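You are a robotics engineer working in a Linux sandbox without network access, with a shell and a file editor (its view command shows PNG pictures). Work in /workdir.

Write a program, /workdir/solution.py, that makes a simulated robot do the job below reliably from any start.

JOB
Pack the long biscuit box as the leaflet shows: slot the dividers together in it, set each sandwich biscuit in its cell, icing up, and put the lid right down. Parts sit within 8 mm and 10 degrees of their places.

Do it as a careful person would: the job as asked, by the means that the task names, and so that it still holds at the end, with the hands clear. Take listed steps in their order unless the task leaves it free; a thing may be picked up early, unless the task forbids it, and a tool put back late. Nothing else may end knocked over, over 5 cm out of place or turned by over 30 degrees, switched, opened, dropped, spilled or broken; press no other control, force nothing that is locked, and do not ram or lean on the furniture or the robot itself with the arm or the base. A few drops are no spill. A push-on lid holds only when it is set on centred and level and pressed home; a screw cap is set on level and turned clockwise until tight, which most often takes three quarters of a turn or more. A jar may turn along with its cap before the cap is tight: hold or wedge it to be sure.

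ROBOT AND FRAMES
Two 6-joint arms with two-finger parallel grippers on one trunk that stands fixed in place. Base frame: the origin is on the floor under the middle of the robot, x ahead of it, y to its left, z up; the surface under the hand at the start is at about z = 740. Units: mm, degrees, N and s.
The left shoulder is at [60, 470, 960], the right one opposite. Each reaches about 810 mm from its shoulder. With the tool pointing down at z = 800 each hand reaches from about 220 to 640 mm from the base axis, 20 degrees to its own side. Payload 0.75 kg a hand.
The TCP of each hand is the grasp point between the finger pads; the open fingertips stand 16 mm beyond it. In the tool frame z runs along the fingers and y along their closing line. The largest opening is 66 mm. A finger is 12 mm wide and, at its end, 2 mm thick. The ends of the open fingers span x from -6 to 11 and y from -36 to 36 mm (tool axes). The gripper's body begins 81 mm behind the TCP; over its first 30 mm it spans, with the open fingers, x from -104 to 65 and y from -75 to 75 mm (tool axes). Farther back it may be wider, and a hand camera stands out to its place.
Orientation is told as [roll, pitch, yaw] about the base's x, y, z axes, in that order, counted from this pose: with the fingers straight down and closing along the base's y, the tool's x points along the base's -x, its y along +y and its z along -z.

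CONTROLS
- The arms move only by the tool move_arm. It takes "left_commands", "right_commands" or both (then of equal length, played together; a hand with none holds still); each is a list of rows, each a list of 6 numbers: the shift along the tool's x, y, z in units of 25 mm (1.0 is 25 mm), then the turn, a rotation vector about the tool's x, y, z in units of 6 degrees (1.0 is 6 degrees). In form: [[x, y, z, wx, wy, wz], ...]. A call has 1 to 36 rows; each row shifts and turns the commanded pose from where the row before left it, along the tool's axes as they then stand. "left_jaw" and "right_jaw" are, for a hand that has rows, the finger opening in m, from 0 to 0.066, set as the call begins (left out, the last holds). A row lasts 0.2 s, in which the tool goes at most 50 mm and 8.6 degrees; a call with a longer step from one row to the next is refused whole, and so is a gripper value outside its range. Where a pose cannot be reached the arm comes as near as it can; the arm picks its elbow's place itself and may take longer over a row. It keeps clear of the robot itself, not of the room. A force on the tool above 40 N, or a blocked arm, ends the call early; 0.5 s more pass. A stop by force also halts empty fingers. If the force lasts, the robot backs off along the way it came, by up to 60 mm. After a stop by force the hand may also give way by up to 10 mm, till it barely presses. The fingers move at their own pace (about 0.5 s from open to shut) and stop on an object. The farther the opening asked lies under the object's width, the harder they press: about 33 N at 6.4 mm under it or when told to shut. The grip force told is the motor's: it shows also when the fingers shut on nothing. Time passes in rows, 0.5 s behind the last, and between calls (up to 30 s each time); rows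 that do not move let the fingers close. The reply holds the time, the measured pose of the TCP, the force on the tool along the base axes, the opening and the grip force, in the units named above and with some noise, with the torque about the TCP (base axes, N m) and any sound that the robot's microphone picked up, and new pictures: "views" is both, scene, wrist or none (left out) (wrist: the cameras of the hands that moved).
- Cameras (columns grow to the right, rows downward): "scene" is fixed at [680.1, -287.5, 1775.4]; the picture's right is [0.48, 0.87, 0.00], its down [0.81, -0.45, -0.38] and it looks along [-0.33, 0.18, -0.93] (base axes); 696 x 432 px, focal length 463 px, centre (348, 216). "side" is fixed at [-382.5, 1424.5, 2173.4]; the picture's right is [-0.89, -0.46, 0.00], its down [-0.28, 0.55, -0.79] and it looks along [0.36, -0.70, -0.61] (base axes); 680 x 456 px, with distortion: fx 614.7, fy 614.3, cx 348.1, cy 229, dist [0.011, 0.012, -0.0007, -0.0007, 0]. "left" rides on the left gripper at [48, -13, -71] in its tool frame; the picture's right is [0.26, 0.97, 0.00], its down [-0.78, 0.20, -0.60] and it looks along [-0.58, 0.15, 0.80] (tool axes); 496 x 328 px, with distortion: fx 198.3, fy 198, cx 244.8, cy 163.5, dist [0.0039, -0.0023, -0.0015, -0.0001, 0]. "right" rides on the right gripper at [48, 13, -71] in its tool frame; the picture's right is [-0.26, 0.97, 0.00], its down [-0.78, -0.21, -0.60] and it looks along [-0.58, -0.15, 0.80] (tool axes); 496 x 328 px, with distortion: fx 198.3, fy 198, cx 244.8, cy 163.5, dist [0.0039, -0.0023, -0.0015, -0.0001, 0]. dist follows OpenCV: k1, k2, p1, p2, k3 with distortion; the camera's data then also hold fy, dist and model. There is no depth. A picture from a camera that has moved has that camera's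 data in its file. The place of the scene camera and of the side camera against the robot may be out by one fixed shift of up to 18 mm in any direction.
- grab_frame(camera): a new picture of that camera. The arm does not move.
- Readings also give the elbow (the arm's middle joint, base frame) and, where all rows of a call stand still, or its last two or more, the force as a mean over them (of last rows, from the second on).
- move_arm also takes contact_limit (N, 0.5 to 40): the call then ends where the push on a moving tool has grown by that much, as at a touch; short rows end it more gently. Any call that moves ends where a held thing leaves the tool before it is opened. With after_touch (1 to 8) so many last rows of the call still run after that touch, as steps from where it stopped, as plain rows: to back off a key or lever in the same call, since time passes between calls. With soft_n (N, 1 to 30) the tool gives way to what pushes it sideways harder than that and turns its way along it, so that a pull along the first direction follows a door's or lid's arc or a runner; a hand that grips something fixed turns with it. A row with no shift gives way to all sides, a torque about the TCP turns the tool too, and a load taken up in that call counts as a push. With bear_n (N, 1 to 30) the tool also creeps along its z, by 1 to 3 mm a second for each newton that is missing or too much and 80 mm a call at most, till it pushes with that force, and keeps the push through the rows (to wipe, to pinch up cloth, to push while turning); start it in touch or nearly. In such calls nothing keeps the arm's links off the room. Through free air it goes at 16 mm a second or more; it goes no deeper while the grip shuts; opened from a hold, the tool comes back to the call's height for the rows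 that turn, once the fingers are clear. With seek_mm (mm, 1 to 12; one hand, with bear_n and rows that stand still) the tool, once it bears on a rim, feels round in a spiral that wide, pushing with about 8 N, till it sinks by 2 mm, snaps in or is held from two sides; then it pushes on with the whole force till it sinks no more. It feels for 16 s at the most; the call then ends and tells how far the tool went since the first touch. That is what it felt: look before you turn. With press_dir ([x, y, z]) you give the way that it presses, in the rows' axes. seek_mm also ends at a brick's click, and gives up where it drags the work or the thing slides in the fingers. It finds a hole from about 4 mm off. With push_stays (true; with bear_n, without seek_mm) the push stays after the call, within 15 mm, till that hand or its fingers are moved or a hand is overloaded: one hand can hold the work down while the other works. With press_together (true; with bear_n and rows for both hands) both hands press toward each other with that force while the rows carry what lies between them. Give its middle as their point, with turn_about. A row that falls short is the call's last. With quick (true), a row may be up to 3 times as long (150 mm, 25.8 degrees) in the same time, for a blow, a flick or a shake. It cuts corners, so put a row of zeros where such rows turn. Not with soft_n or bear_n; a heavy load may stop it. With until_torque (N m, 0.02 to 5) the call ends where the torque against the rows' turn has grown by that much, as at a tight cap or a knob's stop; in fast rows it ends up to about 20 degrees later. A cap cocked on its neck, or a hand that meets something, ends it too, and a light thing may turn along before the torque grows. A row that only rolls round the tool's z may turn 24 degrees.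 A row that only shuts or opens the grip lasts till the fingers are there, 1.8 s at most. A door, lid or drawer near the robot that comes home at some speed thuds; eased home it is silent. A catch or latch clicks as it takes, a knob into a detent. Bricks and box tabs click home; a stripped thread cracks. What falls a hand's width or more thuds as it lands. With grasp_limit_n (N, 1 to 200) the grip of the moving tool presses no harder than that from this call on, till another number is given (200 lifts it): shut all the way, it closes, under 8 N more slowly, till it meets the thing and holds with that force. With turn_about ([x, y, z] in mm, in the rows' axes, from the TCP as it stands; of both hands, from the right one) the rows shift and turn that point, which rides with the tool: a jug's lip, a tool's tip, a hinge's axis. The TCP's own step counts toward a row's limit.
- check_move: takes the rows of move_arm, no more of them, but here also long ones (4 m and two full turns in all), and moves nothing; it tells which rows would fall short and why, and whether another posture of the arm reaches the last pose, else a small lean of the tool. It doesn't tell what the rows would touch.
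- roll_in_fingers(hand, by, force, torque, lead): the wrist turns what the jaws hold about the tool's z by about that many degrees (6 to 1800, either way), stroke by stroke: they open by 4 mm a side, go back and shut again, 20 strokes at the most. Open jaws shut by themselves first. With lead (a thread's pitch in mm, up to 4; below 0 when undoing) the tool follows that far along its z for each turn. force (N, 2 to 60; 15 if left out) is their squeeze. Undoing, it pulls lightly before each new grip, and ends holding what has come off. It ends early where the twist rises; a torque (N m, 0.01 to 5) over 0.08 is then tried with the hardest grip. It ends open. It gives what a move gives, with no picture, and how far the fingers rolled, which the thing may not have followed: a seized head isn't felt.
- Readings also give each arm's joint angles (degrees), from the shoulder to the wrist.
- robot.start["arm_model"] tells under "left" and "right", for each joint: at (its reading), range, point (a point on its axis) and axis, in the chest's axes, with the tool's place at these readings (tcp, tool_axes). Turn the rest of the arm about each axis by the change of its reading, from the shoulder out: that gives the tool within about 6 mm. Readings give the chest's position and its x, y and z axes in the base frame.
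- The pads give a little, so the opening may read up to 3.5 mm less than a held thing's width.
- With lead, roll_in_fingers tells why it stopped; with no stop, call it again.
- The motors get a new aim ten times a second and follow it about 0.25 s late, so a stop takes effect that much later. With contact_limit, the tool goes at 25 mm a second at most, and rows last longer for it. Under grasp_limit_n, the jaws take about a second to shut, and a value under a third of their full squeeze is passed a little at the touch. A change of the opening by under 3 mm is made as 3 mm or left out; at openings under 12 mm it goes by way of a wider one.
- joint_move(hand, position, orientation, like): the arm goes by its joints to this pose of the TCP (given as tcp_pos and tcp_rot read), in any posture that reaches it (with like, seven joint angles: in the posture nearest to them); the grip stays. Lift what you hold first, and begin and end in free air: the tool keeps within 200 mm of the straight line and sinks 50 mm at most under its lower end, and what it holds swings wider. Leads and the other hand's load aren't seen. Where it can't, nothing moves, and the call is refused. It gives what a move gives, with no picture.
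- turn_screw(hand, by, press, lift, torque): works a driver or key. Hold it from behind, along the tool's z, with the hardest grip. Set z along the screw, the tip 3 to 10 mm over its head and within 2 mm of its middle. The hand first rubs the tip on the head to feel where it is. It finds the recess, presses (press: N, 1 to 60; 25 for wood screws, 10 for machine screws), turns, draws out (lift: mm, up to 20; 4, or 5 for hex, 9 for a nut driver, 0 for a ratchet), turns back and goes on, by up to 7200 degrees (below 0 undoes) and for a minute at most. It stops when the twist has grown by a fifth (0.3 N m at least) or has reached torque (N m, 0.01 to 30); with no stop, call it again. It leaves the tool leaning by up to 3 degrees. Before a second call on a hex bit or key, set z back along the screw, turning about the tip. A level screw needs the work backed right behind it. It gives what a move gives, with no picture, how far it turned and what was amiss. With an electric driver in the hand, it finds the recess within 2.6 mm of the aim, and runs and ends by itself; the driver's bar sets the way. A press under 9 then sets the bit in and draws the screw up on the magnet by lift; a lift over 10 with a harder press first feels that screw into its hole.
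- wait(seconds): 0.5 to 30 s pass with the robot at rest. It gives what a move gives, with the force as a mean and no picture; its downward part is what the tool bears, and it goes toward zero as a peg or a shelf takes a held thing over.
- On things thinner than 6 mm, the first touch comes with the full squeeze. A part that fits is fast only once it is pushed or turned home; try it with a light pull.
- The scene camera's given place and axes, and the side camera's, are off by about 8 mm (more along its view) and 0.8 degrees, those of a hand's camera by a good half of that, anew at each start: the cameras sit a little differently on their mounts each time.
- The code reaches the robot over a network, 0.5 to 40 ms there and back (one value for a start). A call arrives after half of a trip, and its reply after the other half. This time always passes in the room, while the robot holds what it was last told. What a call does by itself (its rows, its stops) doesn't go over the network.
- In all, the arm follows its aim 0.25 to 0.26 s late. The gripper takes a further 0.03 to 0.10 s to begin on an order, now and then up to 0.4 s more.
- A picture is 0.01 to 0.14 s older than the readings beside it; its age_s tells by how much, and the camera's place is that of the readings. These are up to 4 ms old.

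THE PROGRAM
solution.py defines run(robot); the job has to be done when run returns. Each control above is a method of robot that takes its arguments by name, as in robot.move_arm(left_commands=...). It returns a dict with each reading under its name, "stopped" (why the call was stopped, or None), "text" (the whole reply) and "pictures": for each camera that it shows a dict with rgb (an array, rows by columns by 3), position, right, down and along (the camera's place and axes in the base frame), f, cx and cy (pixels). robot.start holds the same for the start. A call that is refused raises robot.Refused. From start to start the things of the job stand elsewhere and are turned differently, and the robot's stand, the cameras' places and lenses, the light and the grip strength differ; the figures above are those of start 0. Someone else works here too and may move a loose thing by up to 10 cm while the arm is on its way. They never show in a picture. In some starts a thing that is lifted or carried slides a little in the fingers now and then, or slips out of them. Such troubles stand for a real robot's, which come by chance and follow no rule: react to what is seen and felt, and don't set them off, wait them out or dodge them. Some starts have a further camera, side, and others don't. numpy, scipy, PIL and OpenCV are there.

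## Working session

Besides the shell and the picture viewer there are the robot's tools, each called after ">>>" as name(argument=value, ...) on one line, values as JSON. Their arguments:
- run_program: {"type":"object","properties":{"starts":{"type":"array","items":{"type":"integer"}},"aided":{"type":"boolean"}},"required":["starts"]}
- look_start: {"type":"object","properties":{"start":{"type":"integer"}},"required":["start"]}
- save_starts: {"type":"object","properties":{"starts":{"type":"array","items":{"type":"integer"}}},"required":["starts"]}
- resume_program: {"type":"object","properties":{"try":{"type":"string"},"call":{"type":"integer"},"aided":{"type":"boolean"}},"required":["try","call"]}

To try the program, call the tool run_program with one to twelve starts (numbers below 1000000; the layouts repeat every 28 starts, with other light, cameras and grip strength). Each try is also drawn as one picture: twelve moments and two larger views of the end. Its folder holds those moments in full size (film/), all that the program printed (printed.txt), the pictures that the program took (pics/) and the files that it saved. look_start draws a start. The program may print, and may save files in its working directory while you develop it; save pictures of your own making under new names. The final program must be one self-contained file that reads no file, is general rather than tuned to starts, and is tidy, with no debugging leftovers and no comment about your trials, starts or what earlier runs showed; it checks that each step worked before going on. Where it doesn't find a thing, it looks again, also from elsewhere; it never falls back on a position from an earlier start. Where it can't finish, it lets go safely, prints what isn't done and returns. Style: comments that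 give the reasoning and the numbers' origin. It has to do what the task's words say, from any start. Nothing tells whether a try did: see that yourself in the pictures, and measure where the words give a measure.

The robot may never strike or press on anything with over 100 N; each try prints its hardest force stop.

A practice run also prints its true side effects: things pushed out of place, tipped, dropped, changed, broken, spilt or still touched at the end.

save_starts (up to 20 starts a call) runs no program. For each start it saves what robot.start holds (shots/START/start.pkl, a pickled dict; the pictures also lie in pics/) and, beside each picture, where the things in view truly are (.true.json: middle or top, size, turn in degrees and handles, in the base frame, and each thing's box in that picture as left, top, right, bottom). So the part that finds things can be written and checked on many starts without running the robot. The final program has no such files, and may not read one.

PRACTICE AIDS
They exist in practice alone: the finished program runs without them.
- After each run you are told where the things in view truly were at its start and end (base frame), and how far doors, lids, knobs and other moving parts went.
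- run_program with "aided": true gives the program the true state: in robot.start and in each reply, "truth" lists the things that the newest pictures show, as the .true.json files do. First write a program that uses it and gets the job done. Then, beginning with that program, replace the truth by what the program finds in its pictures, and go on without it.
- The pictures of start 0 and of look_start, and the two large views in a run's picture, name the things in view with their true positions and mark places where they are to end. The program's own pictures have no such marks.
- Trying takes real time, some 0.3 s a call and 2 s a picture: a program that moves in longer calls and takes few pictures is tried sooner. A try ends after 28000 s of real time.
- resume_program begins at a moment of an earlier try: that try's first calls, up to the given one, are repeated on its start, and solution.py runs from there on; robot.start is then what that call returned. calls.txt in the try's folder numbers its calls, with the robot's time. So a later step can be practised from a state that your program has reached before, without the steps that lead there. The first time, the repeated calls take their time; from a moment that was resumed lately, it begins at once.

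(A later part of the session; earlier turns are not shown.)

```bash
cd /workdir && cat src/70_table.py
```

```text
# ---------------------------------------------------------------------------------------------
# Finding things, taking them and carrying them.
# ---------------------------------------------------------------------------------------------

# Spots to look at in a search. A picture from 300 mm covers some 200 mm ahead and 500 mm across.
SPOTS = {"left": [(x, y) for x in (450, 300, 600) for y in (190, -50, 420)],
         "right": [(x, y) for x in (420, 560, 280) for y in (-130, -430, 50)]}
# Nothing of the job stands higher than the box, so all is carried over this level.
CLEAR = TABLE + RIM + 14
OPEN = 66.0


def pinch(x, y, z, yaw, lean):
    """A tool pose whose pads, 4 mm above their tips, meet at a point. A lean about the closing
    line draws the wrist back to the camera's side and leaves the pads upright."""
    return flat(x, y, z, yaw) @ turn("y", -lean) @ DOWN @ shift(-1.7, 0, 4 - TIP)


def easiest(hand, options, *stations, lift=48.0):
    """Of (cost, tool pose on a thing) options, the one that is easiest at all the thing's stations
    and at the height lift over them."""
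    costs = [cost + max(hand.strain(shift(z=z) @ S @ G) for S in stations for z in {0, lift}) for cost, G in options]
    return min(costs), options[int(np.argmin(costs))][1]


def cheapest(plans):
    return min(plans, key=lambda plan: plan[0])


def over(thing, T, margin=0.0):
    """Whether T lies over the footprint of the box or of the lid."""
    return (np.abs((inv(thing.T) @ T)[:2, 3]) < np.array([57, 135]) + margin).all()


class Table:
    """What is known of the things on the table, and the two hands that work there."""

    def __init__(self, robot):
        self.hands = self.right, self.left = Hand(robot, "right"), Hand(robot, "left")
        self.things, self.lost, self.searches = [], {}, 0
        self.box = self.front = self.spots = None

    def packed(self):
        return [thing for thing in self.things if thing.seat is not None]

    def loose(self, kind):
        return [thing for thing in self.things if thing.kind is kind and thing.seat is None]

    def holder(self):
        return next((hand for hand in self.hands if hand.held), None)

    def around(self, thing):
        """The things that may cover this one in a picture."""
        return [other for other in self.things if other not in (thing, self.left.held, self.right.held)
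                and apart(other.T, thing.T) < other.kind.radius + thing.kind.radius + 40]

    def forget(self, thing):
        """The next search for this kind of thing begins where this one has got lost."""
        self.things.remove(thing)
        self.lost[thing.kind] = thing.T[:2, 3]

    def carry(self, hand, *goals, **how):
        """Moves, and makes sure that the arm got through and still holds what it held."""
        done = hand.move(*goals, **how)
        stop = hand.reply["stopped"] or "it is held back"
        if hand.held:
            thing = hand.held
            thing.T = hand.T @ hand.grip
            if not done:
                hand.wait(1.5)
            if not hand.holds():
                hand.held = None
                self.forget(thing)
                raise Trouble(f"the {thing.kind.name} has slipped out of the fingers")
        if not done:
            raise Trouble(f"the {hand.side} arm has stopped short: {stop}")

    def rise(self, hand):
        """Lifts the fingertips, and what they hold, straight up over everything."""
        for attempt in range(3):
            low = apply(hand.T, (0, 0, TIP))[2]
            if hand.held:
                low = min(low, apply(hand.T @ hand.grip, hand.held.kind.shape.corners)[:, 2].min())
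            if low < CLEAR - 5:
                if attempt:
                    # So far behind its aim, the arm isn't aimed where it is thought to be.
                    hand.aim = hand.idle()
                self.carry(hand, shift(z=CLEAR - low) @ hand.T, pace=8, touching=True)

    def park(self, hand):
        if apart(hand.T, PARK[hand.side]) > 30:
            self.rise(hand)
            self.carry(hand, PARK[hand.side], pace=45)

    def travel(self, hand, T):
        """Goes to T over everything, with the other hand out of the way. Empty fingers open wide."""
        self.park(self.left if hand is self.right else self.right)
        self.rise(hand)
        self.carry(hand, T, pace=25 if hand.held else 45, jaw=None if hand.held else OPEN)

    def overlook(self, hand, point, distance=300.0, yaw=0.0):
        """Shows a point to the hand's camera, 18 degrees off the fingers' line, where they hide nothing."""
        ray = np.array([-np.sin(np.radians(18)), 0, np.cos(np.radians(18))])
        options = []
        for turned, lean in itertools.product(range(-90, 91, 15), range(-10, 50, 5)):
            T = turn("z", yaw + turned) @ turn("y", -lean) @ DOWN @ pose((-48, 0, 71) - distance * ray)
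            options.append(((turned / 45) ** 2 + (lean / 20) ** 2, T))
        cost, T = easiest(hand, options, pose(point), lift=0)
        if np.isfinite(cost):
            self.travel(hand, pose(point) @ T)
            return hand.look()

    def taken(self, kind, T, sought=None):
        """Whether a thing of this kind is already known at T."""
        return any(other.kind is kind and other is not sought and apart(other.T, T) < 20 for other in self.things)

    def candidates(self, view, kind, base, middle, radius, sought=None):
        """search(), without the places of the other things that are known."""
        found = []
        for score, T in search(view, kind, base, middle, radius):
            # Box and lid are both pink frames, but only the lid has a white ribbon across it.
            ribbon = sample(view.share("card"), view.pixels(apply(T, [(x, 0, LID_HEIGHT) for x in range(-40, 41, 5)])))
            mistaken = kind in (BOX, LID) and (ribbon.mean() > 0.6) != (kind is LID)
            if kind is SHORT and over(self.box, T, 10):
                # In the box, only what stands across its middle part isn't a piece of the long divider.
                place = inv(self.box.T) @ T
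                mistaken = abs(wrap(yaw_of(place), 180)) > 45 or abs(place[1, 3]) > 2 * PITCH
            if score > 0.5 and not mistaken and not self.taken(kind, T, sought):
                found.append(T)
        return found

    def spot(self, hand, kind, base, middle, most=1, astray=False):
        """Adds the things of a kind that the hand's last picture shows well to those known.
        One that has gone astray may lie on the table, on tray or mat, or at any height in the box."""
        found = []
        for T in self.candidates(hand.view, kind, base, middle, 200)[:most + 3]:
            level_doubt = 0.5 if not astray else 8.0 if over(self.box, T, 10) else 3.0
            thing = Thing(kind, facing(kind, T, self.front or 0), level_doubt)
            if (len(found) < most and hand.view.shows(hand.view.pixels(apply(T, kind.shape.points))).mean() > 0.7
                    and hand.locate(thing, thing.T, self.around(thing), (25, 25, level_doubt, 10), 0.72)
                    and not self.taken(thing.kind, thing.T)):
                self.things.append(thing)
                found.append(thing)
        return found

    def find(self, hand, kind, base, near, most=1):
        """The loose things of a kind, or the one that has got lost, which may lie at any height.
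        Looks near a point from three sides, and then all over the table, till such a thing shows."""
        found, bases, astray = self.loose(kind), [base], kind in self.lost
        if astray:
            near, found, bases = self.lost.pop(kind), [], [base, TABLE + RIM - 10]
            hand = self.left if near[1] > 0 else self.right
        spots = sorted(SPOTS[hand.side], key=lambda spot: norm(np.array(spot) - near))
        # No two searches in a row look from the same side.
        self.searches += not found
        for spot, yaw in [(near, 0), (near, 55), (near, -55)] + [(spot, 0) for spot in spots]:
            if not found and self.overlook(hand, (*spot, TABLE), yaw=yaw + 20 * (self.searches % 3 - 1)):
                for base in bases:
                    found = found or self.spot(hand, kind, base, spot, most, astray)
        if not found:
            raise Trouble(f"no {kind.name} is to be seen")
        return found

    def see(self, hand, thing):
        """Measures a thing in the hand's last picture: where it was, or else somewhere near."""
        before, doubt = thing.T, (15, 15, thing.level_doubt, 10)
        # Seen edge on, little more of a divider shows than its top.
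        found = hand.locate(thing, before, self.around(thing), doubt, 0.4 if thing.kind is SHORT else 0.5)
        if not found:
            for T in self.candidates(hand.view, thing.kind, before[2, 3], before[:2, 3], thing.kind.radius, thing)[:3]:
                found = found or hand.locate(thing, facing(thing.kind, T, yaw_of(before)), self.around(thing), doubt, 0.65)
        if found and thing is self.box:
            for part in self.packed():
                part.T = thing.T @ inv(before) @ part.T
        return found

    def see_box(self, hand):
        """Looks for the box from farther off, and from more than one side if need be."""
        near = self.box.T[:2, 3]
        for offset, yaw in (((0, 0), 0), ((0, 0), 45), ((0, 0), -45), ((70, 0), 0), ((-70, 0), 0)):
            if self.overlook(hand, (*(near + offset), TABLE), 280, yaw) and self.see(hand, self.box):
                return
        raise Trouble("the box isn't to be seen")

    def calibrate(self, hand, near):
        """Learns an arm's fixed error from views of the box, which is level and of known size."""
        self.things.clear()
        hand.unlearn()
        box, views = self.find(hand, BOX, TABLE, near)[0], 0
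        for y, distance, yaw in ((0, 230, 0), (60, 200, -45), (-60, 200, 45), (0, 280, 20), (0, 260, -20)):
            if views < 3 and self.overlook(hand, apply(box.T, (0, y, RIM)), distance, yaw):
                views += hand.locate(box, box.T, [], None, 0.55)
        if views < 2:
            raise Trouble(f"the box doesn't show clearly to the {hand.side} camera")
        hand.fixed = hand.offset
        return box

    def get_bearings(self):
        """Calibrates both arms. An error at the waist can't be told from the place of the box, so
        the two waists are turned till both arms agree on that place."""
        right = self.calibrate(self.right, SPOTS["right"][0])
        left = self.box = self.calibrate(self.left, right.T[:2, 3])
        levers = [np.cross((0, 0, 1), box.T[:3, 3] - SHOULDER[side])[:2] for box, side in ((left, "left"), (right, "right"))]
        turns = np.degrees(np.linalg.solve(np.c_[levers[0], -levers[1]], (right.T - left.T)[:2, 3]))
        # A greater difference than the waists can have means that the box was moved in between.
        if np.abs(turns).max() < 3.5 * FIXED_ERROR[0]:
            for hand, angle in zip((self.left, self.right), turns):
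                hand.fixed = hand.offset = hand.offset + (angle, 0, 0, 0, 0, 0)
            self.box.T = about(SHOULDER["left"], turn("z", turns[0])) @ left.T

    def approach(self, hand, thing, grip, opening):
        """Brings the fingers, at this opening, to a pose on a thing that is measured just before."""
        first = thing.T
        for _ in range(3):
            before = thing.T
            self.travel(hand, shift(z=32) @ before @ grip)
            if not (hand.look() and self.see(hand, thing)):
                if thing is self.box:
                    self.see_box(hand)
                else:
                    self.forget(thing)
                raise Trouble(f"the {thing.kind.name} isn't where it was")
            if apart(before, thing.T) < 8 and abs(wrap(yaw_of(before) - yaw_of(thing.T))) < 8:
                break
        if apart(first, thing.T) > 40:
            raise Trouble(f"the {thing.kind.name} has been moved")
        T = thing.T @ grip
        self.carry(hand, shift(z=16) @ T, pace=5, jaw=opening)
        hand.settle(shift(z=16) @ T, 1.0)
        self.carry(hand, T, pace=3, touching=True)
        if hand.T[2, 3] > T[2, 3] + 5:
            raise Trouble(f"the fingers don't get down to the {thing.kind.name}")
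        hand.settle(T, 1.5, tries=2)

    def take(self, hand, thing, grip, opening, widths, force=200.0):
        """Grips a thing and lifts it. The fingers must stop between the two widths."""
        self.approach(hand, thing, grip, opening)
        hand.shut(force)
        if not widths[0] < hand.opening < widths[1]:
            hand.set_jaw(opening)
            raise Trouble(f"the fingers have missed the {thing.kind.name}")
        hand.held, hand.grip, hand.width, hand.source = thing, inv(grip), hand.opening, thing.T
        self.rise(hand)

    def put(self, hand, *places, **how):
        """Carries the held thing through these poses in the box's frame."""
        self.carry(hand, *(self.box.T @ place @ inv(hand.grip) for place in places), **how)

    def steady(self, hand, place, within):
        """settle() for the held thing's outermost points, at a pose in the box's frame."""
        hand.settle(self.box.T @ place @ inv(hand.grip), within, apply(hand.grip, hand.held.kind.shape.corners))

    def inspect(self, hand, doubt, box=True):
        """Measures the held thing and the box in one picture; gives the one's pose in the other."""
        if not (hand.look() and hand.locate_held(self.around(hand.held), doubt)):
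            raise Trouble(f"the {hand.held.kind.name} doesn't show in the fingers")
        if box and not self.see(hand, self.box):
            self.see_box(hand)
            raise Trouble("the box isn't where it was")
        hand.held.T = hand.T @ hand.grip
        return inv(self.box.T) @ hand.held.T

    def offer(self, hand, place, doubt):
        """Brings the held thing to a pose over the box, and measures both from there."""
        for _ in range(4):
            self.travel(hand, self.box.T @ place @ inv(hand.grip))
            if norm(unstep(inv(place) @ self.inspect(hand, doubt))) < 7:
                return
        raise Trouble("the box doesn't stay put")

    def let_go(self, hand, opening, rest):
        """Opens the fingers and draws them out. The thing is taken to have come to rest at rest."""
        # An arm that still pressed would spring forward as the grip opens.
        hand.relax()
        hand.set_jaw(opening)
        hand.held.T, hand.held = rest, None
        self.rise(hand)

    def set_down(self, hand, rest, doubt):
        """Sets the held thing down at a pose in the open."""
        self.travel(hand, shift(z=max(CLEAR - rest[2, 3], 14)) @ rest @ inv(hand.grip))
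        if hand.look():
            hand.locate_held(self.around(hand.held), doubt)
        self.carry(hand, shift(z=0.5) @ rest @ inv(hand.grip), pace=4, touching=True)
        self.let_go(hand, min(hand.width + 20, OPEN), rest)

    def measure(self, hand, part):
        """The pose in the box's frame, tilted or not, of a packed part that lies in its seat or
        somewhat above it; None if it doesn't show so in the hand's last picture."""
        box = inv(hand.view.T) @ self.box.T
        covers = [(other.kind.shape, inv(hand.view.T) @ other.T) for other in self.around(part)]
        guesses = [part.seat, shift(z=10) @ part.seat]
        if part.kind is SHORT:
            guesses += [part.seat @ turn("z", angle) for angle in (-12, 12)]
        fits = [fit_outline(hand.view, lambda x: [(part.kind.shape, box @ guess @ step(x))],
                            (3, 3, 2, 2, 2, 5), lambda x: covers, (9, 5, 3, 2)) for guess in guesses]
        # The seat is the likeliest, so another guess has to fit clearly better.
        best = int(np.argmax([fit.share - 0.1 * (i > 0) for i, fit in enumerate(fits)]))
        return guesses[best] @ step(fits[best].x) if fits[best].share > 0.5 and fits[best].matched > 15 else None

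    def clearing(self):
        """Spots of bare table before the box. Each hand looks, as glare and shadow move with it."""
        x, y = np.meshgrid(np.arange(140, 520, 2.0), np.arange(-180, 180, 2.0), indexing="ij")
        bare = np.zeros(x.shape, bool)
        for hand in self.hands:
            view = self.overlook(hand, (self.box.T[0, 3] - 110, 0, TABLE), 280)
            if view:
                pixels = view.pixels(np.stack([x, y, 0 * x + TABLE], axis=-1))
                wood = view.shows(pixels) & (sample(view.share("wood"), pixels) > 0.5)
                lit = sample(view.smooth, pixels).max(axis=-1)
                # The floor beyond the edge is brown too, but lies in the dark.
                bare |= wood & (lit > 0.5 * np.percentile(np.r_[lit[wood], 0], 80))
        room = 2 * cv2.distanceTransform(np.pad(cv2.medianBlur(bare.astype(np.uint8), 5), 1), cv2.DIST_L2, 5)[1:-1, 1:-1]
        return np.stack([x, y, room], axis=-1)[::5, ::5][room[::5, ::5] > 20]
```

```bash
cd /workdir && cat src/80_job.py src/90_run.py
```

```text
# ---------------------------------------------------------------------------------------------
# Checking what has been packed.
# ---------------------------------------------------------------------------------------------

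# How far a part may be from its seat: sideways, in height, tilted and turned. These lie inside the
# job's 8 mm and 10 degrees by what a picture may err. The lid may have pushed the box along.
LIMITS = {LONG: (4, 3.5, 1.8, 2), SHORT: (5, 4, 5, 4.5), LID: (25, 4, 2, 8),
          HEART: (7.5, 5, 8, 9), FLOWER: (7.5, 5, 8, 9), ROUND: (7.5, 5, 8, 16)}


def faults(kind, seat, found):
    error = inv(seat) @ found
    return np.abs([norm(error[:2, 3]), error[2, 3], tilt_of(error), yaw_of(error)]) > LIMITS[kind]


def examine(table, hand, part):
    """Where a packed part lies in the box; None if it doesn't show. The hand's last picture serves
    first. A fault is believed only when a second view shows one too."""
    seen = []
    for yaw in (None, 0, 50, -50):
        if yaw is None or (table.overlook(hand, part.T[:3, 3], 200, yaw) and (part.kind is LID or table.see(hand, table.box))):
            found = table.measure(hand, part)
            if found is not None:
                seen.append(found)
                if len(seen) == 2 or not faults(part.kind, part.seat, found).any():
                    break
    return seen[-1] if seen else None


def glance(table, hand, box=True):
    """Looks down past the opened fingers."""
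    hand.set_jaw(OPEN)
    hand.look()
    if box and not table.see(hand, table.box):
        table.see_box(hand)


def confirm(table, hand, part):
    """Makes sure that a part sits in its seat. One that doesn't counts as loose again."""
    found = examine(table, hand, part)
    for _ in range(2):
        if part.kind is SHORT and found is not None and faults(SHORT, part.seat, found).tolist() == [0, 0, 0, 1]:
            square_up(table, part.seat)
            found = examine(table, table.right, part)
    if found is None:
        table.forget(part)
        raise Trouble(f"the {part.kind.name} doesn't show in its place")
    if faults(part.kind, part.seat, found).any():
        part.T, part.seat, part.level_doubt = table.box.T @ found, None, 2.0
        raise Trouble(f"the {part.kind.name} doesn't sit right")
    if part.kind is SHORT:
        part.T = table.box.T @ part.seat @ turn("z", yaw_of(found))


# ---------------------------------------------------------------------------------------------
# The dividers.
# ---------------------------------------------------------------------------------------------

# The pads square up a card between them, so it can only slide and turn in its own plane.
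CARD_PLAY = (3, 0.4, 3, 0.5, 2, 0.5)
CARD_OPENING = 20.0
ASKEW = 23.0
# The greatest strain() at which the arm still steers a card into its slot.
EASY = 6.5
CARD_GRIPS = {LONG: [((lean / 15) ** 2, pinch(0, -100, CARD_HEIGHT - 8, 90, lean)) for lean in (0, 10, 20, 30)],
              SHORT: [((lean / 20) ** 2, pinch(-22 + lean / 6, 0, CARD_HEIGHT - 7, 0, lean)) for lean in range(0, 46, 5)]}


def draw_box(table, draw):
    """Shifts the box, by the long divider in it."""
    hand = table.right
    _, grip = easiest(hand, CARD_GRIPS[LONG], table.box.T)
    table.approach(hand, table.box, shift(z=FLOOR) @ grip, CARD_OPENING)
    hand.shut(200.0)
    table.carry(hand, pose(draw) @ hand.T, pace=3, touching=True)
    hand.relax()
    hand.set_jaw(CARD_OPENING)
    table.rise(hand)
    table.see_box(hand)


def fetch_card(table, kind, seat):
    """The dividers stand on the mat to the right of the box, the short ones behind the long one."""
    hand = table.right
    cards = table.find(hand, kind, MAT, table.box.T[:2, 3] + (-30 if kind is LONG else 100, -330), 4)

    def plan(draw=(0, 0, 0)):
        """The easiest grip, were the box shifted by draw. A divider is the same from either end."""
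        goal = pose(draw) @ table.box.T @ seat
        return cheapest((*easiest(hand, CARD_GRIPS[kind], T, goal, goal @ turn("z", ASKEW * (kind is SHORT))), card, T)
                        for card in cards for T in (card.T, card.T @ turn("z", 180)))

    if kind is SHORT and plan()[0] > EASY:
        # The slot lies out of easy reach, so the box is drawn just far enough toward the shoulder.
        way = (SHOULDER[hand.side] - table.box.T[:3, 3]) * (1, 1, 0)
        draws = [far * way / norm(way) for far in (15, 25, 35, 42)]
        draw_box(table, next((draw for draw in draws if plan(draw)[0] < EASY - 0.5), draws[-1]))
    cost, grip, card, card.T = plan()
    if not np.isfinite(cost):
        raise Trouble(f"no grip reaches both the {kind.name} and its place")
    table.take(hand, card, grip, CARD_OPENING, (0.3, 4.0))


def insert_long(table, hand, seat):
    """The long divider has 1 mm of play all round, less than the arm's error over its length. So
    it is held near its right end, where the camera sees it, and its left end is dipped in first
    and slid into the corner, which then guides it."""
    def slanted(x, y, z, yaw, dip):
        return shift(x, y, z) @ about((0, -128, 0), turn("z", yaw) @ turn("x", -dip))

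    # The fingers hide the far end, so against the box a picture tells little about the slant.
    play = np.multiply(CARD_PLAY, (1, 1, 1, 1, 0.1, 1))
    table.offer(hand, slanted(0, -8, RIM + 16, -1.5, 0), CARD_PLAY)
    table.put(hand, slanted(0, -8, RIM + 18, -1.5, 2), slanted(0, -8, RIM + 4, -1.5, 4.2), pace=4)
    table.put(hand, slanted(-1, -4, RIM + 4, 0, 4.2), slanted(-1, 1, RIM + 4, 0, 4.2), pace=2, touching=True)
    table.inspect(hand, play)
    table.put(hand, slanted(-1, 1.2, RIM + 7, -0.2, 4.2), slanted(-1, 1.2, RIM - 7, -0.2, 3), pace=2, touching=True)
    table.inspect(hand, play)
    # Drawn back, the far end is free of the wall, where its friction would have a long lever.
    table.put(hand, slanted(0, -1.5, RIM - 10, 0, 3), shift(0, -1, -1) @ seat, pace=3, touching=True)
    if apply(inv(table.box.T) @ hand.held.T, (0, -100, 0))[2] > FLOOR + 4:
        raise Trouble("the long divider doesn't go down")
    return CARD_OPENING


def insert_short(table, hand, seat):
    """A short divider goes past the rim askew, which gives its ends 4 mm of room, and is then
    turned square, so that the walls centre it over the funnel of the long divider's slot."""
    y = seat[1, 3]
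    table.offer(hand, flat(0, y, RIM + 14, ASKEW), CARD_PLAY)
    table.put(hand, flat(0, y, RIM + 3, ASKEW), pace=4)
    table.steady(hand, flat(0, y, RIM + 3, ASKEW), 1.5)
    table.put(hand, flat(0, y, RIM - 6, ASKEW), pace=3, touching=True)
    for _ in range(3):
        table.put(hand, flat(0, y, RIM - 8, 0), pace=10, touching=True)
        table.inspect(hand, CARD_PLAY)
        # The two slots meet 12 mm over the seat. The card sticks on the funnel, unless it is waggled.
        table.put(hand, shift(z=15) @ seat, pace=2.5, touching=True)
        table.steady(hand, shift(z=15) @ seat, 1.2)
        table.put(hand, *(shift(0, aside, z) @ seat for aside, z in ((0, 11), (-2, 9), (2, 7), (-2, 5), (0, 3))),
                  pace=1.5, touching=True)
        if (inv(table.box.T @ seat) @ hand.held.T)[2, 3] < 7:
            table.put(hand, shift(z=-2) @ seat, pace=2.5, touching=True)
            return CARD_OPENING
    raise Trouble("the short divider doesn't go into its slot")


def square_up(table, seat):
    """A short divider can swivel in its slot. A pinch on its top edge, above the biscuits, sets it square."""
    hand = table.right
    _, grip = easiest(hand, CARD_GRIPS[SHORT], table.box.T @ seat)
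    tips = apply(grip, WEDGE[:4])[:, 2].min()
    table.approach(hand, table.box, shift(z=CARD_HEIGHT - 4 - tips) @ seat @ grip, 26.0)
    hand.shut(GENTLE)
    hand.set_jaw(14.0)
    table.rise(hand)
    glance(table, hand)


# ---------------------------------------------------------------------------------------------
# The biscuits.
# ---------------------------------------------------------------------------------------------

# Where the pads find two faces opposite each other: x, y and the tool's yaw.
HOLDS = {HEART: [(x, y, yaw + half) for half in (0, 180) for x, y, yaw in ((6.6, 0, 0), (2, -3.8, 44), (2, 3.8, -44))],
         FLOWER: [(0, 0, yaw) for yaw in range(30, 360, 60)],
         ROUND: [(0, 0, yaw) for yaw in range(0, 360, 15)]}
# Well under the 7 N that dent baked goods.
GENTLE = 3.0
BISCUIT_PLAY = (3, 2, 2, 2, 3, 5)


def fall(kind, grip, place):
    """How far the opened fingers have to stay above their grip on a biscuit at this pose in the
    box, so that each clears the walls of the cell that it dips into by 1.2 mm."""
    edges = np.vstack([WEDGE[:4] + part * (WEDGE[4:] - WEDGE[:4]) for part in np.linspace(0, 0.7, 35)])
    height = 0.0
    for side in (1, -1):
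        points = apply(place @ grip, on_finger(edges, side, breadth(kind, grip) + 3))
        x, y, _ = points[:4].mean(axis=0)
        middle = np.copysign(PITCH / 2, x), PITCH * np.clip(np.round(y / PITCH), -2, 2)
        top = np.where((np.abs(points[:, :2]) > (50, 126)).any(axis=1), RIM, FLOOR + CARD_HEIGHT)
        height = np.max(top - points[:, 2], where=(np.abs(points[:, :2] - middle) > 23.8).any(axis=1), initial=height)
    return height


def biscuit_grips(kind, *places):
    """Grips on a biscuit, the dearer the less deep they get at these poses in the box. Leaning by
    over 35 degrees there, the hand's camera would hit the rim."""
    options = []
    for (x, y, yaw), lean in itertools.product(HOLDS[kind], range(0, 36 if places else 50, 7)):
        grip = pinch(x, y, BISCUIT_HEIGHT - 4, yaw, lean)
        options.append(((lean / 20) ** 2 + sum((fall(kind, grip, place) / 7) ** 2 for place in places), grip))
    return options


def in_box(table, thing):
    """A list of the thing's pose in the box, which is empty if it lies elsewhere."""
    return [inv(table.box.T) @ thing.T] if over(table.box, thing.T) else []


def take_biscuit(table, hand, biscuit, grip):
    width = breadth(biscuit.kind, grip)
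    opening = width + 17
    for place in in_box(table, biscuit):
        # In a cell the fingers have just room, and only near the top.
        grip, opening = shift(z=min(fall(biscuit.kind, grip, place), 4)) @ grip, width + 4
    # A biscuit is soft, and gives by up to 8 mm.
    table.take(hand, biscuit, grip, opening, (width - 13, width + 4), GENTLE)


def take_stock(table):
    """Finds the biscuits on the tray to the left. They stand alike, so the hearts tell how all face."""
    hearts = table.find(table.left, HEART, TRAY, SPOTS["left"][0], 4)
    table.front = np.median([yaw_of(heart.T) for heart in hearts])
    for yaw in (None, 0, 55, -55):
        wanted = {kind: sum(k is kind for k, _ in PLAN) - len(table.loose(kind)) for kind in BISCUITS}
        middle = np.mean([thing.T[:2, 3] for kind in BISCUITS for thing in table.loose(kind)], axis=0)
        if any(wanted.values()) and (yaw is None or table.overlook(table.left, (*middle, TABLE), 270, yaw)):
            for kind, most in wanted.items():
                table.spot(table.left, kind, TRAY, middle, most)
    # From afar, the flutes of a round biscuit are too fine to tell its turn.
    for biscuit in table.loose(ROUND):
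        biscuit.T = flat(*biscuit.T[:3, 3], table.front)


def hand_over(table, biscuit, taker, options, goal):
    """Where no arm reaches both the biscuit and its cell, the other one sets it down half way."""
    giver = table.left if taker is table.right else table.right
    if table.spots is None:
        table.spots = table.clearing()
    spots = []
    for x, y, room in table.spots:
        S = shift(x, y, TABLE)
        # 40 mm are room for the open fingers beside a wall.
        if not any(over(thing, S, 40) if thing.kind in (BOX, LID) else apart(thing.T, S) < 62
                   for thing in table.things if thing is not biscuit and thing.seat is None):
            far = max(norm(S[:2, 3] - shoulder[:2]) for shoulder in SHOULDER.values())
            spots.append(((max(32 - room, 0) / 4) ** 2 + (max(far - 530, 0) / 30) ** 2 + (max(265 - x, 0) / 12) ** 2, S))
    gives = biscuit_grips(biscuit.kind, *in_box(table, biscuit))
    gives, takes = ([option for option in grips if np.isfinite(hand.strain(T @ option[1]))] or grips
                    for hand, grips, T in ((giver, gives, biscuit.T), (taker, options, goal)))
    plans = [(np.inf, None, None)]
    for tried, (cost, spot) in enumerate(sorted(spots, key=lambda spot: spot[0])[:45:3]):
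        if tried >= 3 and np.isfinite(cheapest(plans)[0]):
            break
        for rest in (spot @ turn("z", yaw) for yaw in range(-180, 180, 30)):
            giving, grip = easiest(giver, gives, biscuit.T, rest)
            plans.append((cost + giving + easiest(taker, takes, rest, goal)[0], grip, rest))
    _, grip, rest = cheapest(plans)
    if grip is None:
        table.spots = None
        raise Trouble("there is no room on the table to hand a biscuit over")
    take_biscuit(table, giver, biscuit, grip)
    table.set_down(giver, rest, BISCUIT_PLAY)


def fetch_biscuit(table, kind, cell):
    if table.front is None:
        take_stock(table)
    loose = table.find(table.left, kind, TRAY, SPOTS["left"][0])
    # One that has gone astray in the box comes first, alone.
    loose = [thing for thing in loose if in_box(table, thing)][:1] or loose
    options, goal = biscuit_grips(kind, cell, *in_box(table, loose[0])), table.box.T @ cell
    plans = [(*easiest(hand, options, thing.T, goal), hand, thing) for hand in table.hands for thing in loose]
    # Other things being equal, the biscuits that the right arm can reach are kept for its cells.
    cost, grip, hand, biscuit = min(plans, key=lambda plan: plan[0] - plan[3].T[1, 3] / 300)
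    if cost > (1e3 if in_box(table, biscuit) else 7):
        options = biscuit_grips(kind, cell)
        hand = min(table.hands, key=lambda hand: easiest(hand, options, goal)[0])
        biscuit = max(loose, key=lambda thing: apart(thing.T, pose(SHOULDER[hand.side])))
        hand_over(table, biscuit, hand, options, goal)
        _, grip = easiest(hand, options, biscuit.T, goal)
    take_biscuit(table, hand, biscuit, grip)


def insert_biscuit(table, hand, cell):
    kind, above = hand.held.kind, shift(z=RIM) @ cell
    table.offer(hand, shift(z=10) @ above, BISCUIT_PLAY)
    table.put(hand, above, pace=3)
    table.steady(hand, above, 1.2)
    table.put(hand, shift(z=fall(kind, inv(hand.grip), cell) + 0.5) @ cell, pace=4, touching=True)
    return breadth(kind, inv(hand.grip)) + 3


# ---------------------------------------------------------------------------------------------
# The lid.
# ---------------------------------------------------------------------------------------------

LID_PLAY = (4, 2, 3, 1.5, 3, 2)
# The bow is 46 mm long and 30 wide. It is best held by its ends, else by two of its corners.
LID_GRIPS = [(cost + (lean / 25) ** 2, pinch(0, 0, LID_HEIGHT + 7 + lean / 15, yaw, lean))
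             for yaw, cost in ((0, 0), (33, 2), (-33, 2)) for lean in range(0, 49, 4)]
# The opening beforehand, the widths between which the fingers have to stop, and their force.
BOW_GRIP = OPEN, (38, 60), 25.0


def fetch_lid(table, kind, seat):
    if not table.loose(LID) and LID not in table.lost:
        # A last look at everything, before it is covered.
        table.see_box(table.right)
        for part in table.packed():
            confirm(table, table.right, part)
    lid = table.find(table.right, LID, TABLE, table.box.T[:2, 3] + (150, 0))[0]

    def plan(*places):
        return cheapest((*easiest(hand, LID_GRIPS, lid.T, table.box.T @ place), hand, table.box.T @ place)
                        for hand in table.hands for place in places)

    if plan(seat)[0] > 4 and not in_box(table, lid):
        # A grip that reaches so far is a poor one for fitting the lid: it is laid across the box first.
        _, grip, hand, rest = plan(*(flat(0, 0, RIM, yaw) for yaw in (-55, -40, -25, 25, 40, 55)))
        table.take(hand, lid, grip, *BOW_GRIP)
        table.set_down(hand, rest, LID_PLAY)
    _, grip, hand, _ = plan(seat)
    table.take(hand, lid, grip, *BOW_GRIP)


def insert_lid(table, hand, seat):
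    """The lid has 1.5 mm of play, so one corner is hooked over the box's corner first and drawn
    against it; the rest then comes down square."""
    def hooked(out, z, slant):
        return shift(-out, -out, z) @ about((-57, -135, 0), turn("x", 1.7 * slant) @ turn("y", -4 * slant))

    table.offer(hand, hooked(5, RIM + 12, 0), LID_PLAY)
    table.put(hand, hooked(5, RIM + 12, 1), hooked(5, RIM + 2, 1), pace=3)
    table.inspect(hand, LID_PLAY)
    table.put(hand, hooked(5, RIM + 5, 1), hooked(5, RIM - 6, 1), pace=2.5, touching=True)
    table.put(hand, hooked(-2.5, RIM - 6, 1), pace=2, touching=True)
    table.put(hand, hooked(-1.5, RIM - 8, 0), pace=2, touching=True)
    # Aimed 6 mm too deep, the soft arm presses it home with some 6 N.
    table.put(hand, shift(z=-6) @ seat, pace=2, touching=True)
    if faults(LID, seat, table.inspect(hand, LID_PLAY, box=False))[1:3].any():
        raise Trouble("the lid doesn't go down")
    return OPEN


# ---------------------------------------------------------------------------------------------
# The job.
# ---------------------------------------------------------------------------------------------

# The leaflet's steps, as parts and their seats in the box: the long divider, the short ones, the
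# back row of biscuits and the front row, each from the left, and the lid.
ROWS = {26: (HEART, FLOWER, ROUND, HEART, FLOWER), -26: (FLOWER, HEART, ROUND, FLOWER, HEART)}
PLAN = ([(LONG, shift(z=FLOOR))] + [(SHORT, shift(0, (1.5 - i) * PITCH, FLOOR)) for i in range(4)]
        + [(kind, shift(x, (2 - i) * PITCH, FLOOR)) for x, row in ROWS.items() for i, kind in enumerate(row)]
        + [(LID, shift(z=RIM + 2 - LID_HEIGHT))])
WAYS = {LONG: (fetch_card, insert_long), SHORT: (fetch_card, insert_short), LID: (fetch_lid, insert_lid),
        **{kind: (fetch_biscuit, insert_biscuit) for kind in BISCUITS}}


def undone(table):
    return [(kind, seat) for kind, seat in PLAN if not any(part.seat is seat for part in table.packed())]


def pack(table, kind, seat):
    """One step of the leaflet. After a failed attempt the part may still be in a hand."""
    fetch, insert = WAYS[kind]
    if not table.holder():
        fetch(table, kind, seat)
    hand = table.holder()
    part = hand.held
    opening = insert(table, hand, seat)
    part.seat, part.level_doubt = seat, 0.5
    table.let_go(hand, opening, table.box.T @ seat)
    glance(table, hand, box=kind is not LID)
    # The fingers may have swivelled a short divider beside a biscuit's cell.
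    beside = [card for card in table.packed() if kind in BISCUITS and card.kind is SHORT and apart(card.seat, seat) < PITCH]
    for checked in [part] + beside:
        confirm(table, hand, checked)


def put_back(table):
    """Sets what a hand holds down where it came from."""
    hand = table.holder()
    if hand:
        table.set_down(hand, hand.source, BISCUIT_PLAY)


def run(robot):
    table = Table(robot)
    troubles = in_a_row = 0
    while undone(table) and in_a_row < 6 and troubles < 20:
        try:
            # After two failures a new grip may help, but a divider wouldn't stand up again.
            if in_a_row in (2, 4) and undone(table)[0][0] not in CARD_GRIPS:
                put_back(table)
            if table.box is None:
                table.get_bearings()
            pack(table, *undone(table)[0])
            in_a_row = 0
        except (Trouble, robot.Refused) as trouble:
            print(f"Trouble: {trouble}.")
            troubles, in_a_row = troubles + 1, in_a_row + 1
    for finish in (put_back, lambda table: table.park(table.right), lambda table: table.park(table.left)):
        try:
            finish(table)
        except (Trouble, robot.Refused) as trouble:
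            print(f"Trouble: {trouble}.")
    left_out = ", ".join(kind.name for kind, _ in undone(table))
    print(f"Not done. Still to be packed: {left_out}." if left_out else "The box is packed and its lid is down.")
```

```bash
cd /workdir && cat src/30_vision.py src/40_hand.py
```

```text
# ---------------------------------------------------------------------------------------------
# Seeing: a thing is located by laying its model's outline on the colour edges in a picture.
# ---------------------------------------------------------------------------------------------


def ramp(value, low, high):
    return np.clip((value - low) / (high - low), 0, 1)


def colour_share(rgb, colour):
    """How surely (0 to 1) each pixel has this colour.

    Log ratios of the channels don't change with shade. In (log R/G, log B/G) the materials lie
    at: pink card (0.45, 0.08), wood (0.3, -0.45), gold floor (0.27, -0.65), white card (0, -0.05),
    mat (-0.28, 0.16), green icing (-0.3, -0.2), lilac icing (0.15, 0.33), rose icing (0.42, 0.15).
    """
    lit = rgb.max(axis=-1)
    if colour == "dark":
        return 1 - ramp(np.log(lit + 4), np.log(35), np.log(130))
    red = np.log((rgb[..., 0] + 4) / (rgb[..., 1] + 4))
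    blue = np.log((rgb[..., 2] + 4) / (rgb[..., 1] + 4))
    if colour in ("pink", "rose"):
        # In glare the red channel clips first; the blue one still tells how much red there was.
        red = np.where(rgb[..., 0] > 248, np.maximum(red, 3.5 * blue), red)
    if colour == "pink":
        return ramp(red + blue, -0.05, 0.4) * ramp(red - blue, -0.05, 0.1)
    if colour == "rose":
        return ramp(red + 1.5 * blue, -0.05, 0.45) * ramp(red - blue, -0.05, 0.1)
    if colour == "lilac":
        return ramp(blue + 0.6 * red, 0.02, 0.3) * ramp(red - blue, 0.28, 0.1)
    if colour == "green":
        return ramp(-red - 0.25 * blue, -0.03, 0.25) * ramp(blue, 0.08, -0.02)
    if colour == "wood":
        return ramp(blue, -0.12, -0.28) * ramp(red, 0.0, 0.1)
    # White card; its shaded faces pick up some colour from the gold floor or from the mat.
    return (ramp(red - blue, 0.7, 0.3) * ramp(red - blue, -0.35, -0.05) * ramp(red + blue, 0.35, 0.1)
            * ramp(lit, 20, 50))


class View:
    """One picture, its lens, and the pose T of the camera."""

    def __init__(self, picture):
        self.rgb = np.asarray(picture["rgb"], np.float32)
        self.smooth = cv2.GaussianBlur(self.rgb, (0, 0), 0.6)
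        self.size = np.array(self.rgb.shape[1::-1])
        self.f = np.array([picture["f"], picture.get("fy", picture["f"])], float)
        self.centre = np.array([picture["cx"], picture["cy"]], float) - 0.5
        self.dist = np.array(picture.get("dist", np.zeros(5)), float)
        axes = np.array([picture["right"], picture["down"], picture["along"]], float).T
        self.T = pose(picture["position"], Rotation.from_matrix(axes).as_matrix())
        self.hidden = np.zeros(self.rgb.shape[:2], np.float32)
        self.shares = {}

    def bend(self, xy):
        k1, k2, p1, p2, k3 = self.dist
        x, y = xy[..., 0], xy[..., 1]
        r2 = np.minimum(x * x + y * y, 4.0)
        radial = r2 * (k1 + r2 * (k2 + r2 * k3))
        return np.stack([x * radial + 2 * p1 * x * y + p2 * (r2 + 2 * x * x),
                         y * radial + 2 * p2 * x * y + p1 * (r2 + 2 * y * y)], axis=-1)

    def project(self, points):
        """Pixels of points given in the camera's frame; those behind it land far outside."""
        xy = np.clip(points[..., :2] / np.maximum(points[..., 2:], 1.0), -30, 30)
        pixels = (xy + self.bend(xy)) * self.f + self.centre
        return np.where(points[..., 2:] > 1.0, pixels, -9999.0)

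    def rays(self, pixels):
        xy = (np.asarray(pixels, float) - self.centre) / self.f
        xy = xy - self.bend(xy)
        return np.concatenate([xy, np.ones_like(xy[..., :1])], axis=-1)

    def pixels(self, points):
        return self.project(apply(inv(self.T), points))

    def on_level(self, pixels, z):
        """Where the rays through these pixels meet the level z."""
        rays = self.rays(pixels) @ self.T[:3, :3].T
        return self.T[:3, 3] + rays * (z - self.T[2, 3]) / np.minimum(rays[..., 2:], -1e-3)

    def share(self, colour):
        if colour not in self.shares:
            self.shares[colour] = colour_share(self.smooth, colour).astype(np.float32)
        return self.shares[colour]

    def shows(self, pixels, margin=2):
        inside = ((pixels > margin) & (pixels < self.size - 1 - margin)).all(axis=-1)
        return inside & (sample(self.hidden, pixels) < 0.01)


def sample(image, pixels):
    """Bilinear samples of an image at any array of pixels."""
    spots = np.asarray(pixels, np.float32).reshape(-1, 2)
    grid = np.zeros((len(spots) // 1024 + 1, 1024, 2), np.float32)
    grid.reshape(-1, 2)[:len(spots)] = spots
    values = cv2.remap(image, grid, None, cv2.INTER_LINEAR, borderMode=cv2.BORDER_REPLICATE)
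    values = values.reshape((-1,) + image.shape[2:])[:len(spots)]
    return values.reshape(np.shape(pixels)[:-1] + image.shape[2:])


def block(x0, x1, y0, y1, z0, z1):
    return np.array(list(itertools.product((x0, x1), (y0, y1), (z0, z1))), float)


class Shape:
    """A union of convex solids of one colour, with points and tangents along its sharp edges.
    Its trimmings are further solids, which only block the view."""

    def __init__(self, colour, solids, trimmings=(), spacing=3.0):
        self.colour = colour
        self.corners = np.vstack(solids)
        self.planes = [np.unique(ConvexHull(corners).equations.round(5), axis=0) for corners in (*solids, *trimmings)]
        points, tangents = [], []
        for corners in solids:
            hull = ConvexHull(corners)
            for face, others in enumerate(hull.neighbors):
                for k, other in enumerate(others):
                    if face < other and hull.equations[face, :3] @ hull.equations[other, :3] < 0.99:
                        a, b = corners[np.delete(hull.simplices[face], k)]
                        count = max(1, int(norm(b - a) / spacing))
                        points += [a + (b - a) * (i + 0.5) / count for i in range(count)]
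                        tangents += [(b - a) / norm(b - a)] * count
        self.points, self.tangents = np.array(points), np.array(tangents)

    def crest(self):
        """The same shape, with only its top edges to be matched."""
        shape, top = copy.copy(self), self.points[:, 2] > self.corners[:, 2].max() - 0.1
        shape.points, shape.tangents = self.points[top], self.tangents[top]
        return shape

    def depth(self, T, rays):
        """The depth at which each of a camera's rays hits the shape posed at T before it."""
        eye, rays = inv(T)[:3, 3], rays @ T[:3, :3]
        nearest = np.full(len(rays), np.inf)
        for planes in self.planes:
            rate = planes[:, :3] @ rays.T
            rate[np.abs(rate) < 1e-9] = 1e-9
            reach = -(planes[:, :3] @ eye + planes[:, 3])[:, None] / rate
            enters = np.where(rate < 0, reach, -np.inf).max(axis=0)
            leaves = np.where(rate > 0, reach, np.inf).min(axis=0)
            nearest = np.where((enters < leaves) & (enters > 0), np.minimum(enters, nearest), nearest)
        return nearest

    def outline(self, view, T, others=()):
        """Edge points where the shape stands out against another colour in this view.

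        T and the poses in others, a list of (shape, pose), are in the camera's frame. Each
        tangent is signed so that normals() points away from the shape.
        """
        keep = view.shows(view.project(apply(T, self.points)))
        points, tangents = self.points[keep], self.tangents[keep]
        pixels, out = normals(view, T, points, tangents)
        depth = apply(T, points)[:, 2]
        beside = [view.rays(pixels + side * 0.3 * out) for side in (1, -1)]
        own = [self.depth(T, rays) for rays in beside]
        sign = np.where(own[0] > own[1], 1.0, -1.0)
        keep = (np.minimum(*own) > depth - 4) & (np.minimum(*own) < depth + 4) & (np.maximum(*own) > depth + 4)
        points, tangents = points[keep], (tangents * sign[:, None])[keep]
        return self.in_the_clear(view, T, points, tangents, [(self, T), *others])

    def in_the_clear(self, view, T, points, tangents, others, backed=False):
        """Drops the points that something covers and, unless they are backed by another colour,
        those that lie before the shape's own."""
        pixels, out = normals(view, T, points, tangents)
        depth = apply(T, points)[:, 2]
        keep = view.shows(pixels)
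        outside, inside = view.rays(pixels + 2.0 * out), view.rays(pixels - 1.0 * out)
        behind, alike = np.full(len(points), np.inf), np.zeros(len(points), bool)
        for shape, U in others:
            hit = shape.depth(U, outside)
            if U is not T:
                keep &= np.minimum(hit, shape.depth(U, inside)) > depth - 3
            alike = np.where(hit < behind, {shape.colour, self.colour} in ({self.colour}, {"pink", "rose"}), alike)
            behind = np.minimum(hit, behind)
        keep &= backed | ~alike
        return points[keep], tangents[keep]


def normals(view, T, points, tangents):
    pixels = view.project(apply(T, points))
    along = view.project(apply(T, points + 0.2 * tangents)) - pixels
    along /= np.maximum(norm(along), 1e-9)[:, None]
    return pixels, np.stack([along[:, 1], -along[:, 0]], axis=-1)


def find_edges(view, colour, pixels, out, reach):
    """How far along each normal the colour ends (pixels), and how clearly (0 to 1)."""
    t = np.arange(-reach - 3, reach + 3.01, 0.5)
    along = out[:, ::-1] * (-1, 1)
    spots = (pixels[:, None, None] + t[:, None, None] * out[:, None, None]
             + np.array([-1.0, 0.0, 1.0])[:, None] * along[:, None, None])
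    share = sample(view.share(colour), spots).mean(axis=2)
    free = view.shows(spots[:, :, 1], 0)
    drop = (share[:, 3:-9] - share[:, 9:-3]) * free[:, 3:-9] * free[:, 9:-3]
    best = (drop * (1 - 0.4 * (t[6:-6] / reach) ** 2)).argmax(axis=1)
    rows = np.arange(len(pixels))
    clear = drop[rows, best]
    # The colour share leans toward the brighter side of an edge; the steepest change of the
    # raw colour nearby doesn't.
    rgb = sample(view.rgb, spots).mean(axis=2)
    near = rgb[rows[:, None], best[:, None] + np.arange(1, 12)]
    change = near[:, 2:4].mean(axis=1) - near[:, 7:9].mean(axis=1)
    slope = ((near[:, :-2] - near[:, 2:]) * change[:, None]).sum(axis=2)
    peak = slope[:, 1:-1].argmax(axis=1) + 1
    a, b, c = (slope[rows, peak + k] for k in (-1, 0, 1))
    fine = np.clip(0.5 * (a - c) / np.minimum(a - 2 * b + c, -1e-6), -0.7, 0.7)
    return t[best + 6] + 0.5 * (peak - 4 + fine), clear


class Fit:
    """The outcome of fit_outline."""

    def __init__(self, x, information, matched, expected):
        self.x, self.information = x, information
        self.matched, self.share = matched, matched / max(expected, 1)


def fit_outline(view, place, sigma, others=lambda x: [], reaches=(12, 6, 3, 2), start=None):
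    """Finds the parameters x that lay the outlines of place(x) on the picture's edges.

    place(x) lists (shape, pose in the camera's frame), and others(x) what else may be in the
    way; x is expected within sigma of zero.
    The search narrows through reaches (pixels), and stray edges are weighted out.
    """
    sigma = np.asarray(sigma, float)
    x = np.zeros(len(sigma)) if start is None else np.array(start, float)
    information, matched, expected = np.zeros((len(x), len(x))), 0, 0
    for reach in reaches:
        placed = place(x)
        found, expected = [], 0
        for i, (shape, T) in enumerate(placed):
            points, tangents = shape.outline(view, T, others(x) + placed[:i] + placed[i + 1:])
            pixels, out = normals(view, T, points, tangents)
            offset, clear = find_edges(view, shape.colour, pixels, out, reach)
            good = clear > 0.25
            found.append((points[good], out[good], (pixels + offset[:, None] * out)[good], clear[good]))
            expected += len(points)
        trust = np.concatenate([f[3] for f in found])
        if len(trust) < 6:
            return Fit(x, information * 0, 0, expected)

        def misses(v):
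            return np.concatenate([((view.project(apply(T, points)) - edge) * out).sum(axis=1)
                                   for (_, T), (points, out, edge, _) in zip(place(v), found)])

        for scale in (reach / 2, reach / 4, reach / 6):
            miss = misses(x)
            J = np.stack([(misses(x + 0.01 * e) - miss) / 0.01 for e in np.eye(len(x))], axis=1)
            # Neighbouring points share their errors, so each counts as if it were 1 px uncertain.
            weight = trust / (1 + (miss / max(scale, 0.5)) ** 2) ** 2
            information = J.T @ (J * weight[:, None])
            x = x - np.linalg.solve(information + np.diag(sigma ** -2.0),
                                    J.T @ (weight * miss) + x / sigma ** 2)
        matched = int((np.abs(misses(x)) < 1.0).sum())
    return Fit(x, information, matched, expected)


class Contour(Shape):
    """A shape whose outline is given point by point, each with a point inside the shape."""

    def __init__(self, colour, solid, points, tangents, insides):
        super().__init__(colour, [solid], spacing=100.0)
        self.points, self.tangents, self.insides = points, tangents, insides

    def outline(self, view, T, others=()):
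        pixels, out = normals(view, T, self.points, self.tangents)
        sign = np.sign(((pixels - view.project(apply(T, self.insides))) * out).sum(axis=1))[:, None]
        # On the near side, the icing's edge lies before the biscuit's own baked flank.
        backed = np.isfinite(self.depth(T, view.rays(pixels + 6 * sign * out)))
        return self.in_the_clear(view, T, self.points, self.tangents * sign, others, backed)

# ---------------------------------------------------------------------------------------------
# The hand. Its finger was triangulated in the hand's camera at several openings: a wedge with a
# knuckle behind it. y counts outward from half the opening.
# ---------------------------------------------------------------------------------------------

TIP = 18.7
WEDGE = np.array([(x, y, z) for xs, ys, z in (((-3.4, 6.7), (0.15, 1.35), TIP),
                                              ((-19.9, 16.8), (4.45, 21.9), -30.0))
                  for x in xs for y in ys])
KNUCKLE = np.array([(x, y, z) for x, z in ((14.4, -29.4), (24.3, -42.3), (26.3, -49), (14.8, -66.5),
                                           (-21, -30), (-21, -75)) for y in (5.1, 26.1)])


def on_finger(points, side, opening):
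    return (np.asarray(points) + (0, opening / 2, 0)) * (1, side, 1)


def finger(side, opening):
    """The three edges round a fingertip that the hand's camera sees against the background."""
    wedge = on_finger(WEDGE, side, opening)
    points, tangents = [], []
    for a, b, parts in ((0, 4, np.linspace(0.03, 0.6, 16)), (3, 7, np.linspace(0.03, 0.5, 16)),
                        (0, 2, np.linspace(0.25, 0.75, 4))):
        points += [wedge[a] + (wedge[b] - wedge[a]) * part for part in parts]
        tangents += [(wedge[b] - wedge[a]) / norm(wedge[b] - wedge[a])] * len(parts)
    return Contour("dark", wedge, np.array(points), np.array(tangents), wedge.mean(axis=0))


def hide_fingers(view, mount, opening):
    """Marks the pixels that the hand's own fingers cover."""
    mask = np.zeros(view.rgb.shape[:2], np.uint8)
    for piece, side in itertools.product((WEDGE, KNUCKLE), (1, -1)):
        corners = apply(inv(mount), on_finger(piece, side, opening))
        corners[:, 2] = np.maximum(corners[:, 2], 3.0)
        cv2.fillConvexPoly(mask, cv2.convexHull((view.project(corners) * 8).astype(np.int32)), 1, shift=3)
    view.hidden = cv2.dilate(mask, np.ones((3, 3), np.uint8)).astype(np.float32)


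def find_mount(view, nominal, opening):
    """The camera's true pose in the tool's frame, from where the fingers show; None if they don't.

    The mount is out by some 4 mm and half a degree, so the search starts from several places.
    """
    view.hidden[:] = 0
    fingers = [finger(side, opening) for side in (1, -1)]
    fits = [fit_outline(view, lambda x: [(f, inv(nominal @ step(x))) for f in fingers],
                        [4, 4, 5, 0.4, 0.4, 0.4], reaches=(12, 8, 4, 2, 2), start=start + (0, 0, 0, 0))
            for start in ((0, 0), (5, 0), (-5, 0), (0, 5), (0, -5))]
    best = max(fits, key=lambda fit: fit.matched)
    return (nominal @ step(best.x), best.share)
```

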